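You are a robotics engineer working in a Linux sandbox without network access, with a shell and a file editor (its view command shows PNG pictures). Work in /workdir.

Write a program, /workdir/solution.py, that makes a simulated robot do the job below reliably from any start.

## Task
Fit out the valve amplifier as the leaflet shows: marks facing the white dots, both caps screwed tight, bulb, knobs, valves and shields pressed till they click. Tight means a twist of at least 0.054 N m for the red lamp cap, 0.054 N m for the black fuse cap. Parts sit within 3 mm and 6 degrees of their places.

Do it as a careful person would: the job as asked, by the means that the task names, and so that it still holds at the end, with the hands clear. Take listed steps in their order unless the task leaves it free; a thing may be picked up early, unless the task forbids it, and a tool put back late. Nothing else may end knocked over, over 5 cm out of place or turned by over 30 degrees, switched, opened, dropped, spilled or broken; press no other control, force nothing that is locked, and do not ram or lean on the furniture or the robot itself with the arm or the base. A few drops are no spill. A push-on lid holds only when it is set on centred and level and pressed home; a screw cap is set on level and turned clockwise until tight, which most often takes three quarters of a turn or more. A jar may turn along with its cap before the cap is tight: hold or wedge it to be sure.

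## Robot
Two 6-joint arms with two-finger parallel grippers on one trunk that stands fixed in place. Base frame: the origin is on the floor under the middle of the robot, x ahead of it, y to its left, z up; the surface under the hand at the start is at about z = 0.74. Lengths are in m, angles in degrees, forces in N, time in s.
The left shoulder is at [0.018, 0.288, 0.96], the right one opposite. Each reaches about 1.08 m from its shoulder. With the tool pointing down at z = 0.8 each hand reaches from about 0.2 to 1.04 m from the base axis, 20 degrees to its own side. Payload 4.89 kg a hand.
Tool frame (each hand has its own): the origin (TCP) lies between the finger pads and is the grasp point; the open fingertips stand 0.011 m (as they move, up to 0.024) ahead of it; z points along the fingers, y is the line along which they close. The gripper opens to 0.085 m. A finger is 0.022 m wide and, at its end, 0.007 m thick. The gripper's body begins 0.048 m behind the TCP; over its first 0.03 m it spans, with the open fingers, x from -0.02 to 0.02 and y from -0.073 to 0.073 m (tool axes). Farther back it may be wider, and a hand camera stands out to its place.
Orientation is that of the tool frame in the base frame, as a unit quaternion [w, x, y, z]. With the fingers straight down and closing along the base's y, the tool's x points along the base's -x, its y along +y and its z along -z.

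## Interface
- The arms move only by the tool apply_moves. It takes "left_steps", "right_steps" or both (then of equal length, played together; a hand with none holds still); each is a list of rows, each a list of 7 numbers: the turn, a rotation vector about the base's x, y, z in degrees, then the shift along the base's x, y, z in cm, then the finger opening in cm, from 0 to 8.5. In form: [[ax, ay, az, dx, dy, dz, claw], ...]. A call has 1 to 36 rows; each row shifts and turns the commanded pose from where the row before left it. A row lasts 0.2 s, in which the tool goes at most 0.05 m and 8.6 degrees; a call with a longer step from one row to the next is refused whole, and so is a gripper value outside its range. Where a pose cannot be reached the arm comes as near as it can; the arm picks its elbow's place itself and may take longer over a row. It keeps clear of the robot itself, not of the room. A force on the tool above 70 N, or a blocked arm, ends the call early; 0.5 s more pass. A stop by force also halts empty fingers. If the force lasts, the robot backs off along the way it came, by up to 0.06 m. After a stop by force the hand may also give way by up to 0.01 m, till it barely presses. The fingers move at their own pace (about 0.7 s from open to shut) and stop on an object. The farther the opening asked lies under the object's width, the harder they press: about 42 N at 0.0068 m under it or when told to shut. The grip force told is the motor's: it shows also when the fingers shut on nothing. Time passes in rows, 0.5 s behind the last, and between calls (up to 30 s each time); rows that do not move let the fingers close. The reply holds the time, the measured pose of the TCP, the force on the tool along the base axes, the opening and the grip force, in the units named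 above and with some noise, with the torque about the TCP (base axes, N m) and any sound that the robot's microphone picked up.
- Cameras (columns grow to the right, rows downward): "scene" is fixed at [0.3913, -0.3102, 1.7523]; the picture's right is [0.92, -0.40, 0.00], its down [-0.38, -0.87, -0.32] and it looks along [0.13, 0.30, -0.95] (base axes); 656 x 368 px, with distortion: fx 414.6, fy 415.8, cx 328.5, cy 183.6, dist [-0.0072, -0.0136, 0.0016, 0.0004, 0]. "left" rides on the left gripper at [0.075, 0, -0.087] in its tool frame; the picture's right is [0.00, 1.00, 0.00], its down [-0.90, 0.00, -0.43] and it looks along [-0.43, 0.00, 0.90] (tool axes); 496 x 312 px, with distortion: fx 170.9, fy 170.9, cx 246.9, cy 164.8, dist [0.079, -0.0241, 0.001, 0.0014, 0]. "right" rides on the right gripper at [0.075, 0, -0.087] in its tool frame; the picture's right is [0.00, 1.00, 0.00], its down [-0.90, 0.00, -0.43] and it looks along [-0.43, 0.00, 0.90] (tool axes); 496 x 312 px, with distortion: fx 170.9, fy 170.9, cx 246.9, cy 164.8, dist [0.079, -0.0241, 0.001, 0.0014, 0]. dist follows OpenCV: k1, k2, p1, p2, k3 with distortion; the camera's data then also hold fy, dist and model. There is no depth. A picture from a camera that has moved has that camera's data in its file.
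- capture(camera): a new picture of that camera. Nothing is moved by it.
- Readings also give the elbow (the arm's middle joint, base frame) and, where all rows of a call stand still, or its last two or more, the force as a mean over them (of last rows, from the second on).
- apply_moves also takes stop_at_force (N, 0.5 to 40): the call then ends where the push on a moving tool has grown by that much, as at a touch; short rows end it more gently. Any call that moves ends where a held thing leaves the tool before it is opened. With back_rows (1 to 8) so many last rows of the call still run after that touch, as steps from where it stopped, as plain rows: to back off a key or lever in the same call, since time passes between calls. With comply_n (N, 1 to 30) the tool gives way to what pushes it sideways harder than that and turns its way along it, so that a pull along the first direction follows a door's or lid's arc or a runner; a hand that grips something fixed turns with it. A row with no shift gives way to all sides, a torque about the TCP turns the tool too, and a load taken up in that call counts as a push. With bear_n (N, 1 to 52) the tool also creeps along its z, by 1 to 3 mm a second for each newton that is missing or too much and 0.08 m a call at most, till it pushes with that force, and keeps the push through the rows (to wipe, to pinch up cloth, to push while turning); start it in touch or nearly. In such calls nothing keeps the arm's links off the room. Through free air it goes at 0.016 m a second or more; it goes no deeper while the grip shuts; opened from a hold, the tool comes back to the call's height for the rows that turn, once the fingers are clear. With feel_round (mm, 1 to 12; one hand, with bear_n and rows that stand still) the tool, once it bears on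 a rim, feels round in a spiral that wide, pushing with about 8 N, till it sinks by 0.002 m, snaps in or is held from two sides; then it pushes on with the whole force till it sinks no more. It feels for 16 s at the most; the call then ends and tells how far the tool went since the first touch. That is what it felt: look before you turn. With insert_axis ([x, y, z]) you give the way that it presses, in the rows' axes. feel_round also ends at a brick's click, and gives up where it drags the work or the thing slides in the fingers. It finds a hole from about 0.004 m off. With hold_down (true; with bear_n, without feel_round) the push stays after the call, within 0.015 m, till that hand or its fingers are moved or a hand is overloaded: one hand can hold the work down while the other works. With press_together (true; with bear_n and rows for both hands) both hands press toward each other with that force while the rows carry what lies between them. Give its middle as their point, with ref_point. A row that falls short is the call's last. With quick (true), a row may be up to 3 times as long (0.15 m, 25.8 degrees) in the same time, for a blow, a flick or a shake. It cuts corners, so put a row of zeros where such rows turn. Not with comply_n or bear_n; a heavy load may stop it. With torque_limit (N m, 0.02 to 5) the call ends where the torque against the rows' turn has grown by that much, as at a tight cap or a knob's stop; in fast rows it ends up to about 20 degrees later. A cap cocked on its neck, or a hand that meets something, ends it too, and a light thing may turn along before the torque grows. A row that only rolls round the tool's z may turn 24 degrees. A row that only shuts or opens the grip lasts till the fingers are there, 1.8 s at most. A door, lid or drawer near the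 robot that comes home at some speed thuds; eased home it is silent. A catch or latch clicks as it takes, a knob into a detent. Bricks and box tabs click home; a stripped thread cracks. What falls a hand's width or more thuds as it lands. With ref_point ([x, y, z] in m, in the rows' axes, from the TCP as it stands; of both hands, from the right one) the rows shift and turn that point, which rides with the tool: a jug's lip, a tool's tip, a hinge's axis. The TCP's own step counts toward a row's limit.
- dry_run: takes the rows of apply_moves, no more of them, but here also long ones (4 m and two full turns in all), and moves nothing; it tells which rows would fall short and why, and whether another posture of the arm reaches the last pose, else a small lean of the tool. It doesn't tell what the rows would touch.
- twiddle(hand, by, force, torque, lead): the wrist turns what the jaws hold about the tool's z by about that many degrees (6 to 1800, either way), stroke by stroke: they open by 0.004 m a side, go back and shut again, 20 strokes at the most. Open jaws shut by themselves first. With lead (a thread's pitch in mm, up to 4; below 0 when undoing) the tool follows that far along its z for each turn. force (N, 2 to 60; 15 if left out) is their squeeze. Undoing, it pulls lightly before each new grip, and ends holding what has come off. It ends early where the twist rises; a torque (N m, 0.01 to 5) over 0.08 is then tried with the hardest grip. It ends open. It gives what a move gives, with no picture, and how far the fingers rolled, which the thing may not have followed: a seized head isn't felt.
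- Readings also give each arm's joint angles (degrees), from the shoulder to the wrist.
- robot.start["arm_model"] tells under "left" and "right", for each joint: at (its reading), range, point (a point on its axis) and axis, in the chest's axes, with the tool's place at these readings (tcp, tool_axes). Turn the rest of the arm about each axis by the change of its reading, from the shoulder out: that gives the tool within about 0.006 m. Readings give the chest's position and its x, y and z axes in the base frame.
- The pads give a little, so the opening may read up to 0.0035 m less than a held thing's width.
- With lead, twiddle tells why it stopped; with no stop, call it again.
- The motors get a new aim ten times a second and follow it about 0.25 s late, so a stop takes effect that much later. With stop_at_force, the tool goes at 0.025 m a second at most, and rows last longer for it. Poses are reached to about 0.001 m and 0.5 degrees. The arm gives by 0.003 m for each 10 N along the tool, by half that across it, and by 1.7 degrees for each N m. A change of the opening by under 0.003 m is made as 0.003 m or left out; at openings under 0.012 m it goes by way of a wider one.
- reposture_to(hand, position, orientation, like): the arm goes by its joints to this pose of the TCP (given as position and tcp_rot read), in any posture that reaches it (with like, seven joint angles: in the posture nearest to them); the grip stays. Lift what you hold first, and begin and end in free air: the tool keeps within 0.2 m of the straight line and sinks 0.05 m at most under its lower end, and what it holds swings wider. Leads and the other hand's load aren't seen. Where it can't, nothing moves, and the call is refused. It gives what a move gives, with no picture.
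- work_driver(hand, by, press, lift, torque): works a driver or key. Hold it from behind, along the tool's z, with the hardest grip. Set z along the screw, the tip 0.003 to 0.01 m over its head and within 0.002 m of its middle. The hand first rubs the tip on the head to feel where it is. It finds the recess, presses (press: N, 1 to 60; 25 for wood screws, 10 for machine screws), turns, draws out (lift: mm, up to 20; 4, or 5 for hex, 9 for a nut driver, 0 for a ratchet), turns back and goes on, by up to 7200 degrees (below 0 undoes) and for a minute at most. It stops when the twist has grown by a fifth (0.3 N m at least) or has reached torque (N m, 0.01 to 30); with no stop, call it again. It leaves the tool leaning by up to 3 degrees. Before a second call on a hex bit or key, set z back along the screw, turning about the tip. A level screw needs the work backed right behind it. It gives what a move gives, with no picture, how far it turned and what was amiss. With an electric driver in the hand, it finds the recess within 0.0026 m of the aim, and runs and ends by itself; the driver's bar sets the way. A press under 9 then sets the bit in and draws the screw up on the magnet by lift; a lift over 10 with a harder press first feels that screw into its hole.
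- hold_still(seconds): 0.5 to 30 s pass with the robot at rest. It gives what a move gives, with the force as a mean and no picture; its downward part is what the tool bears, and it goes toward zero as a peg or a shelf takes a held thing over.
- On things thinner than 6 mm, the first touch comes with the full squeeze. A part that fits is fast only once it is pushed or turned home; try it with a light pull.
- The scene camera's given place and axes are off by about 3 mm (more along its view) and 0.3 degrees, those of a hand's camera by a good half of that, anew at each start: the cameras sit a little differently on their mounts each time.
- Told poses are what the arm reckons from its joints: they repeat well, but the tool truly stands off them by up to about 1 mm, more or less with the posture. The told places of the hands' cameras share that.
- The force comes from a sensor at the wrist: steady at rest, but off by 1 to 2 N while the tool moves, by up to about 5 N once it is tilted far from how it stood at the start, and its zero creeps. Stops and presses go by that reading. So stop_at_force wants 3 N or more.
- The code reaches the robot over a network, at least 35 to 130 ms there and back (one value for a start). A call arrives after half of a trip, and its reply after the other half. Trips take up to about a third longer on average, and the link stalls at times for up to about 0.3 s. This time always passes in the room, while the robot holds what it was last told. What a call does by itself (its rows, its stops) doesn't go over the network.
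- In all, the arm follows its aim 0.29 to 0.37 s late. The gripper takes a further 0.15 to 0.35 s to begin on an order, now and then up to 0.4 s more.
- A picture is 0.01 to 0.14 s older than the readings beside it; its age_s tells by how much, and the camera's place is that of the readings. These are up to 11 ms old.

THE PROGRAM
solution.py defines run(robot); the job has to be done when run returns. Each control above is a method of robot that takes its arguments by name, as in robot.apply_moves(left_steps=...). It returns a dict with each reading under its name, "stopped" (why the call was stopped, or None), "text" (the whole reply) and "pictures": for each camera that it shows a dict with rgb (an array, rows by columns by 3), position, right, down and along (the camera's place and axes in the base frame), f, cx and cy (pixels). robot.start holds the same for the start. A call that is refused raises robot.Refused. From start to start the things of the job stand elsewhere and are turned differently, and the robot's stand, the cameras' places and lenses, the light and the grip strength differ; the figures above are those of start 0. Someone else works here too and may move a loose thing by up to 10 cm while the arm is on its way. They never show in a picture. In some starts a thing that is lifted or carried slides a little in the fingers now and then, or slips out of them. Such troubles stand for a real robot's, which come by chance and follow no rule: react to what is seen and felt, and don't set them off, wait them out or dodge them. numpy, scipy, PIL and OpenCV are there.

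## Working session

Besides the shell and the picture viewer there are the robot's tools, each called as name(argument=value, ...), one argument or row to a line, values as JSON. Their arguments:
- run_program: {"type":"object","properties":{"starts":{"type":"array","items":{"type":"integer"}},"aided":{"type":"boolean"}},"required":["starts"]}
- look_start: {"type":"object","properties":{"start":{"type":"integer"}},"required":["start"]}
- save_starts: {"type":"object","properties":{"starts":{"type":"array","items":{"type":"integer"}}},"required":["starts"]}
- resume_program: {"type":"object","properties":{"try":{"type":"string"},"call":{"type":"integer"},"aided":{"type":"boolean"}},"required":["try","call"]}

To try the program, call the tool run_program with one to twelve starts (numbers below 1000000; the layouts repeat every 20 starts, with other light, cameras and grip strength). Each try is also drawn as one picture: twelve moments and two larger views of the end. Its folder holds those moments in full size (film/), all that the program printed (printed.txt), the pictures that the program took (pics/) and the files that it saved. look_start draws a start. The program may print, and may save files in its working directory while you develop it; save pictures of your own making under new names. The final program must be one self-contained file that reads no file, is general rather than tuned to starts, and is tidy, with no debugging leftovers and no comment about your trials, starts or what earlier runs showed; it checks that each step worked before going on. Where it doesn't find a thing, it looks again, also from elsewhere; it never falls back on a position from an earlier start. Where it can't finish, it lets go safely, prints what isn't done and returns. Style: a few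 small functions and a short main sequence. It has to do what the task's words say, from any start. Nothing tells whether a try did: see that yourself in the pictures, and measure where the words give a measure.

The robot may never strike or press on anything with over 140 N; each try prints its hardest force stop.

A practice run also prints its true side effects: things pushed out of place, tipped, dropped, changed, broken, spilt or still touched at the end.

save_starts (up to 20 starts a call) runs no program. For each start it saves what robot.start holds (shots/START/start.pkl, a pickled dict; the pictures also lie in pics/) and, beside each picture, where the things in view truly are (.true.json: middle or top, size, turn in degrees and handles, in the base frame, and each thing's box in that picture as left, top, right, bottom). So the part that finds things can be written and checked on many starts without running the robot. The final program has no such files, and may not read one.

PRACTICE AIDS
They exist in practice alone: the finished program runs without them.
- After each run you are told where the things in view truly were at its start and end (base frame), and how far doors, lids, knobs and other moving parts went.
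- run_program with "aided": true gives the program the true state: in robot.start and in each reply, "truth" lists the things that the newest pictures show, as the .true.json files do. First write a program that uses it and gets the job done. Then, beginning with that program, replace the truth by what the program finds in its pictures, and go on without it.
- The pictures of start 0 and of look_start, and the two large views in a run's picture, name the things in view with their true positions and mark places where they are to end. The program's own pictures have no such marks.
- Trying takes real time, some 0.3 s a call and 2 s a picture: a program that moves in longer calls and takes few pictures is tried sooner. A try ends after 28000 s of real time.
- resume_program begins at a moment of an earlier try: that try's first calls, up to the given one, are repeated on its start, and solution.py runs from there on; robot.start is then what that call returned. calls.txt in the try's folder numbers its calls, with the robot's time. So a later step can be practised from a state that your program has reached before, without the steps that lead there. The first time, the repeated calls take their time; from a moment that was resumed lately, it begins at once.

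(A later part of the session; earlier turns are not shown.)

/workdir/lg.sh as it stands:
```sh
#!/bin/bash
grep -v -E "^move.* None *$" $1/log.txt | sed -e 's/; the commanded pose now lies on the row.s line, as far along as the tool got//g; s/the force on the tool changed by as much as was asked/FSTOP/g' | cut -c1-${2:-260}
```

```bash
cd /workdir && ls runs/009_start0 runs/008_start0 | head -30; for r in 007 008 009; do f=$(ls runs/${r}_start0/*.py 2>/dev/null | head -1); echo "== $r $f"; [ -n "$f" ] && cat $f | cut -c1-200 | head -50; done; ./lg.sh runs/009_start0 200 | tail -45
```

```text
runs/008_start0:
calls.txt
film
film.png
log.txt
pics
printed.txt
solution.py

runs/009_start0:
calls.txt
film
film.png
log.txt
pics
printed.txt
solution.py
== 007 runs/007_start0/solution.py
import sys; sys.path.insert(0,'/workdir')
from lab import *
def run(robot):
    tolog()
    L=Arm(robot,'left'); A=Arm(robot,'right')
    L.move([0.35,0.65,1.05],DOWN)
    print('POWER')
    held=pick2(A,np.array([0.44,0.018,0.7572])-dirv(14)*0.0405,14,0.0142,0.066,35,pitch=-2)
    p,R=over(A,held,CH(0,-.020,0.8025),yaw=90); print(R)
    A.move(p+[-0.1,0,0.1],DOWN@ry(0)@np.eye(3)); A.move(p+[0,0,0.06],R); A.move(p+[0,0,0.003],R); A.cap()
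    A.move(p-[0,0,0.015],R,step=0.1,stop_at_force=4,tag='in'); print('depth',(p-A.pose()[0])*1e3)
    A.move(p-[0,0,0.015],R,step=0.1,stop_at_force=8,tag='in'); print('depth',(p-A.pose()[0])*1e3)
    A.cap(); A.grip(4); A.by([0,-0.03,0.03]); truth(robot,'power'); A.by([0,0,0.05])
    A.move(CH(0,-.02,0.93),DOWN); A.cap()
    print('twist it')
    A.move(CH(0,-.02,0.878),DOWN); A.grip(2.0); A.by([0,0,0.02]); A.move(A.pose()[0],rz(30)@DOWN)
    A.move(A.pose()[0]-[0,0,0.035],step=0.1,stop_at_force=4,tag='in30')
    A.rows([[0]*6+[2.0]]*5,tag='bear12',bear_n=12)
    for i in range(8): A.rows([[0,0,-2,0,0,0,2.0]]*2,tag='turn',bear_n=12); truth(robot,'xx')
    truth(robot,'power')
    for f in (15,20,25,30,35): A.rows([[0]*6+[2.0]]*5,tag='bear%d'%f,bear_n=f)
    A.grip(4); A.by([0,0,0.08]); A.cap(); truth(robot,'power')
    print('BULB')
    T=[t for t in truth(robot,'bulb') if 'bulb' in t['name']][0]
    A.move([0.55,-0.2,0.95],DOWN)
    c=np.array(T['centre']); A.move(c+[0,0,0.1],DOWN)
    T=[t for t in truth(robot,'bulb') if 'bulb' in t['name']][0]; A.cap()
    A.move([0.74,-0.228,0.95],DOWN)
    for a in (0,90,-90):
        A.move([0.742,-0.228,0.90],rz(a)@DOWN);A.move([0.742,-0.228,0.81],rz(a)@DOWN); A.cap();A.move([0.742,-0.228,0.90],rz(a)@DOWN)
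    A.move([0.5,-0.4,1.0],DOWN)
    print('FOREARM')
    L.move([0.66,0.55,1.05],ry(-90)@DOWN)
    for z in np.arange(0.98,0.86,-0.01):
        L.move([0.66,0.55,z],ry(-90)@DOWN,tag='fore'); print(L.last['left_joint angles'])
        if L.last['stopped']: break
    L.by([0,0,0.1])
== 008 runs/008_start0/solution.py
import sys; sys.path.insert(0,'/workdir')
from lab2 import *
def run(robot):
    tolog()
    L=Arm(robot,'left'); A=Arm(robot,'right')
    L.go([0.35,0.65,1.05],0,0)
    print('FUSE')
    A.go([.547,-.242,.9],0,0,w=.02); A.tr('fuse'); A.fine([.547,-.242,.80],0,0); A.fine([.547,-.242,.787],0,0); A.grip(0); A.by([0,0,.08]); A.cap()
    held=(np.array([0,0,.787-.745]),0)
    over(A,held,CH(-.056,-.128,.8085),0); A.down(.025,4); A.grip(.02); A.by([0,0,.04]); A.tr('fuse')
    print('BULB')
    A.go([.567,-.186,.9]); A.tr('bulb')
    c=np.array([t for t in A.truth if 'bulb' in t['name']][0]['centre'])
    held=pick(A,c-dirv(76)*.0135-[0,0,.0004],76,.0055,.022,45,pitch=3)
    P=CH(-.056,-.085,.801); over(A,held,P,0); A.cap(); A.down(.015,4); A.cap(); A.down(.01,8); A.grip(.02); A.by([0,0,.03]); A.tr('bulb')
    press(A,P,.822); A.tr('bulb')
    print('LAMP CAP')
    A.go([.502,-.077,.9],-88,0,w=.04); A.tr('cap')
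    held=pick(A,np.array([.502,-.077,.751])-dirv(-88)*.0145,-88,.010,.024,45,pitch=-4)
    over(A,held,P,0,dz=.025); A.cap(); A.down(.04,4); A.cap(); A.grip(.03); A.by([0,0,.03]); A.tr('cap')
    A.go([*P[:2],.88],0,0); A.tr('cap'); A.fine([*P[:2],.86],0,0); A.fine([*P[:2],.834],0,0)
    for i in range(3):
        A.last=robot.twiddle(hand='right',by=720,force=15,torque=.07,lead=1); A.show('twiddle')
        if i==0: print(A.last['text'])
    A.by([0,0,.04]); A.tr('cap')
== 009 runs/009_start0/solution.py
import sys; sys.path.insert(0,'/workdir')
from lab2 import *
def tol(A,held,P,yaw,offs,depth,dz=.003):
    for o in offs:
        p=np.array(P)+[o[0]/1e3,o[1]/1e3,0]-orient(yaw,held[1])@held[0]
        A.fine(p+[0,0,dz],yaw,held[1]); A.down(dz+depth,4); d1=p[2]-A.p[2]
        A.bear(8,n=4,insert_axis=[0,0,-1]); d2=p[2]-A.p[2]
        A.bear(8,n=4,insert_axis=[0,0,-1],feel_round=3); d3=p[2]-A.p[2]
        print('OFF',o,np.round([d1*1e3,d2*1e3,d3*1e3],1),np.round((A.p-p)*1e3,1)); A.cap()
        A.go([*A.p[:2],p[2]+dz+.003])
def run(robot):
    tolog()
    L=Arm(robot,'left'); A=Arm(robot,'right')
    L.go([0.35,0.65,1.05],0,0)
    print('FUSE')
    A.go([.547,-.242,.9],0,0,w=.02); A.fine([.547,-.242,.80],0,0); A.fine([.547,-.242,.787],0,0); A.grip(0); A.by([0,0,.08])
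    held=(np.array([0,0,.787-.745]),0)
    over(A,held,CH(-.056,-.128,.8085),0); A.down(.025,4); A.grip(.02); A.by([0,0,.04])
    print('BULB')
    A.go([.567,-.186,.9]); A.tr('bulb')
    c=np.array([t for t in A.truth if 'bulb' in t['name']][0]['centre'])
    held=pick(A,c-dirv(76)*.0135-[0,0,.0004],76,.0055,.0135,0,pitch=3)
    A.go([.48,-.19,.88],-30,0); A.fine([.48,-.19,.775],-30,0); A.down(.015,4); A.grip(.02); A.by([0,0,.04]); A.tr('bulb')
    c=np.array([t for t in A.truth if 'bulb' in t['name']][0]['centre'])
    held=pick(A,c-dirv(-30)*.0135-[0,0,.0004],-30,.0055,.022,45,pitch=3)
    P=CH(-.056,-.085,.801); over(A,held,P,0); A.cap()
    try: tol(A,held,P,0,[(0,0),(0,1),(0,2),(-2,0),(2,0),(0,3.5)],.005)
    except robot.Refused as e: print('REFUSED',e)
    over(A,held,P,0)
    A.down(.015,4); A.cap(); A.grip(.02); A.by([0,0,.03]); A.tr('bulb')
    press(A,P,.825); A.tr('bulb')
    print('FUSE CAP')
    held=pick(A,np.array([.7393,-.2259,.749])-dirv(180)*.011,172,.009,.018,45)
    P=CH(-.056,-.128,.8085); over(A,held,P,0,dz=.018); A.cap(); A.down(.03,4); A.cap(); A.grip(.03); A.by([0,0,.03]); A.cap()
    A.go([*P[:2],.88],0,0); A.fine([*P[:2],.86],0,0); A.cap(); A.fine([*P[:2],.836],0,0)
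    for i in range(3):
        A.last=robot.twiddle(hand='right',by=900,force=15,torque=.07,lead=1); A.show('twiddle')
        if 'rose' in A.last['text']: break
    A.by([0,0,.04]); A.cap();A.go([*P[:2],.88],0,-45); A.fine([P[0]-.03,P[1],.845],0,-45); A.cap()
grip t 68.0 [0.4959, -0.1989, 0.7696] [-29.7  45.3] F [-0.5, 0.6, 1.8] T [-0.17, -0.28, 0.07] w 0.0152 0.1 None 
table t 69.9 [0.4963, -0.1989, 0.7649] [-29.7  45.3] F [-0.2, 0.3, 2.2] T [-0.13, -0.27, 0.04] w 0.0152 0.1 stopped in row 7 (right hand): FSTOP 
grip t 72.2 [0.4961, -0.1988, 0.7662] [-29.7  45.3] F [-0.3, 0.7, 1.4] T [-0.16, -0.23, 0.06] w 0.0101 28.1 None 
rim at tcp z 0.8339313896999548
down t 88.6 [0.5713, -0.0751, 0.829] [ -0.2 -41.6] F [0.2, -0.4, -1.2] T [0.01, -0.09, 0.01] w 0.0101 28.6 None 
bear8 t 90.9 [0.5712, -0.0749, 0.8237] [ -0.1 -41.9] F [-0.4, -2.1, 9.1] T [-0.01, -0.17, -0.01] w 0.0101 28.0 None 
bear8 t 97.3 [0.5702, -0.0766, 0.8235] [  1.4 -42. ] F [0.1, 0.1, 0.3] T [0.0, -0.1, -0.01] w 0.0105 28.8 the right tool went since the first touch: [-0.0009, -0.0014, 0.0] | stopped in row 4 (right h
OFF (0, 0) [ 4.9 10.2 10.4] [ -0.9  -1.8 -10.4]
down t 101.3 [0.5707, -0.0745, 0.832] [ -0.1 -41.9] F [0.2, -0.9, -0.4] T [-0.01, -0.02, 0.0] w 0.0105 28.5 stopped in row 8 (right hand): FSTOP 
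bear8 t 103.9 [0.571, -0.0744, 0.826] [ -0.3 -41.8] F [-0.3, -3.1, -1.9] T [-0.13, 0.0, -0.12] w 0.0105 28.2 None 
bear8 t 121.3 [0.5696, -0.0774, 0.8216] [  4.7 -44.5] F [4.2, 2.9, 7.1] T [0.08, -0.36, 0.06] w 0.0101 27.8 the right tool went since the first touch: [-0.0013, -0.003, -0.0017] 
OFF (0, 1) [ 1.9  7.9 12.3] [ -1.5  -3.6 -12.3]
down t 127.8 [0.5709, -0.0723, 0.8326] [ -0.1 -41.8] F [0.4, -0.4, -0.6] T [0.01, -0.07, 0.01] w 0.0105 28.5 stopped in row 8 (right hand): FSTOP 
bear8 t 129.3 [0.5709, -0.0723, 0.8324] [ -0.3 -42.3] F [-0.2, -0.9, 7.0] T [-0.05, -0.15, -0.03] w 0.0105 28.4 None 
bear8 t 133.4 [0.5704, -0.0747, 0.8228] [  0.1 -41.6] F [-0.1, -0.9, 0.3] T [0.06, -0.11, 0.05] w 0.0105 28.5 the right tool went since the first touch: [-0.0004, -0.0027, -0.0095] | stopped in row 4 
OFF (0, 2) [ 1.3  1.5 11.1] [ -0.7  -1.9 -11.1]
down t 140.1 [0.5697, -0.0753, 0.8291] [  0.2 -41.8] F [0.2, 0.0, -0.8] T [-0.02, -0.03, -0.02] w 0.0105 28.6 None 
bear8 t 141.6 [0.5699, -0.0751, 0.8223] [  0.  -42.5] F [-0.9, -1.3, 10.0] T [-0.02, -0.26, -0.01] w 0.0105 28.5 None 
bear8 t 147.2 [0.5698, -0.0753, 0.8224] [ -0.8 -42.3] F [0.1, -0.9, 0.1] T [0.03, -0.08, 0.03] w 0.0105 28.4 the right tool went since the first touch: [-0.0001, -0.0002, 0.0001] | stopped in row 4 (r
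OFF (-2, 0) [ 4.8 11.6 11.5] [  0.7  -0.5 -11.5]
down t 153.7 [0.5734, -0.075, 0.8325] [ -0.2 -41.6] F [-0.1, 0.0, -0.7] T [-0.02, -0.1, -0.03] w 0.0105 28.2 stopped in row 8 (right hand): FSTOP 
bear8 t 155.2 [0.5736, -0.0749, 0.8323] [ -0.4 -42.2] F [-0.8, -1.4, 6.9] T [-0.04, -0.25, -0.03] w 0.0101 28.3 None 
bear8 t 159.8 [0.5708, -0.0753, 0.823] [  0.  -40.9] F [0.0, -0.5, 0.5] T [0.01, -0.06, 0.02] w 0.0101 28.4 the right tool went since the first touch: [-0.0027, -0.0003, -0.0093] | stopped in row 4 (r
OFF (2, 0) [ 1.4  1.6 10.9] [ -2.3  -0.5 -10.9]
down t 166.2 [0.5705, -0.0713, 0.8324] [  0.  -41.8] F [0.2, -0.4, 0.1] T [0.04, 0.01, 0.03] w 0.0101 28.4 stopped in row 7 (right hand): FSTOP 
bear8 t 167.6 [0.5707, -0.0712, 0.8322] [ -0.  -42.3] F [-0.9, -1.0, 7.4] T [-0.08, -0.17, -0.06] w 0.0101 29.1 None 
bear8 t 172.0 [0.5701, -0.0742, 0.8223] [ -0.5 -41.8] F [-0.1, -0.7, 0.4] T [-0.01, -0.05, 0.0] w 0.0105 28.2 the right tool went since the first touch: [-0.0009, -0.0031, -0.0096] | stopped in row 4 
OFF (0, 3.5) [ 1.5  1.7 11.6] [ -1.   -2.9 -11.6]
rim at tcp z 0.8339313896999548
down t 182.9 [0.5707, -0.0749, 0.8257] [ -0.4 -41.4] F [0.6, 0.0, -0.6] T [-0.03, 0.03, -0.02] w 0.0105 28.4 stopped in row 14 (right hand): FSTOP 
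grip t 184.4 [0.5707, -0.0748, 0.8258] [ -0.4 -41.4] F [0.8, -0.1, -0.7] T [-0.01, 0.03, -0.01] w 0.0203 0.1 None 
  TRUTH pilot bulb [0.59, -0.075, 0.805] [0.011, 0.011, 0.027] 135.0 0 [0.791, 0.818]
touch t 194.5 [0.5915, -0.0748, 0.842] [ 0.1 -0. ] F [-0.8, -0.5, 0.8] T [0.05, -0.09, 0.02] w 0.0 31.8 stopped in row 19 (right hand): FSTOP 
bear10 t 196.2 [0.5918, -0.0749, 0.8416] [ 0.1 -0.2] F [-0.5, -0.7, 9.5] T [0.11, -0.02, 0.01] w 0.0 31.7 None 
bear15 t 197.8 [0.5917, -0.0746, 0.8405] [ 0.1 -0.2] F [-1.1, -0.5, 13.3] T [0.04, -0.04, 0.01] w 0.0 31.7 heard: snap 
  TRUTH pilot bulb [0.59, -0.075, 0.804] [0.011, 0.011, 0.027] 135.0 0 [0.79, 0.817]
FUSE CAP
grip t 212.7 [0.7232, -0.2225, 0.7695] [171.6  45. ] F [0.6, -0.4, -1.3] T [0.03, -0.05, 0.01] w 0.0218 0.1 None 
table t 214.9 [0.7233, -0.2223, 0.7647] [171.5  45.1] F [0.5, -0.2, -0.5] T [-0.02, -0.03, -0.01] w 0.0218 0.1 stopped in row 8 (right hand): FSTOP 
grip t 217.2 [0.7231, -0.2222, 0.7658] [171.6  45.4] F [0.1, 0.0, -0.6] T [-0.03, -0.02, -0.03] w 0.0199 33.0 None 
rim at tcp z 0.8359481782540618
down t 234.6 [0.5735, -0.118, 0.8355] [  0.1 -44.4] F [1.2, -0.2, -0.3] T [0.04, 0.02, -0.01] w 0.0195 32.3 stopped in row 20 (right hand): FSTOP 
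grip t 236.1 [0.5735, -0.1181, 0.8355] [  0.1 -44.4] F [0.8, -0.5, -0.8] T [0.02, 0.02, 0.02] w 0.0296 0.0 None 
twiddle t 309.1 [0.5903, -0.1179, 0.8354] [-0.1 -0.1] F [-0.3, -0.1, 0.1] T [0.01, -0.03, 0.0] w 0.0296 0.0 fingers rolled: 900.0 | strokes: 7 
twiddle t 333.5 [0.5908, -0.1177, 0.8353] [ 0.9 -0.1] F [-0.4, -0.8, 0.5] T [0.11, -0.06, 0.01] w 0.03 0.1 fingers rolled: 155.0 | strokes: 4 | stopped: the twist at the wrist rose to the torque asked
```

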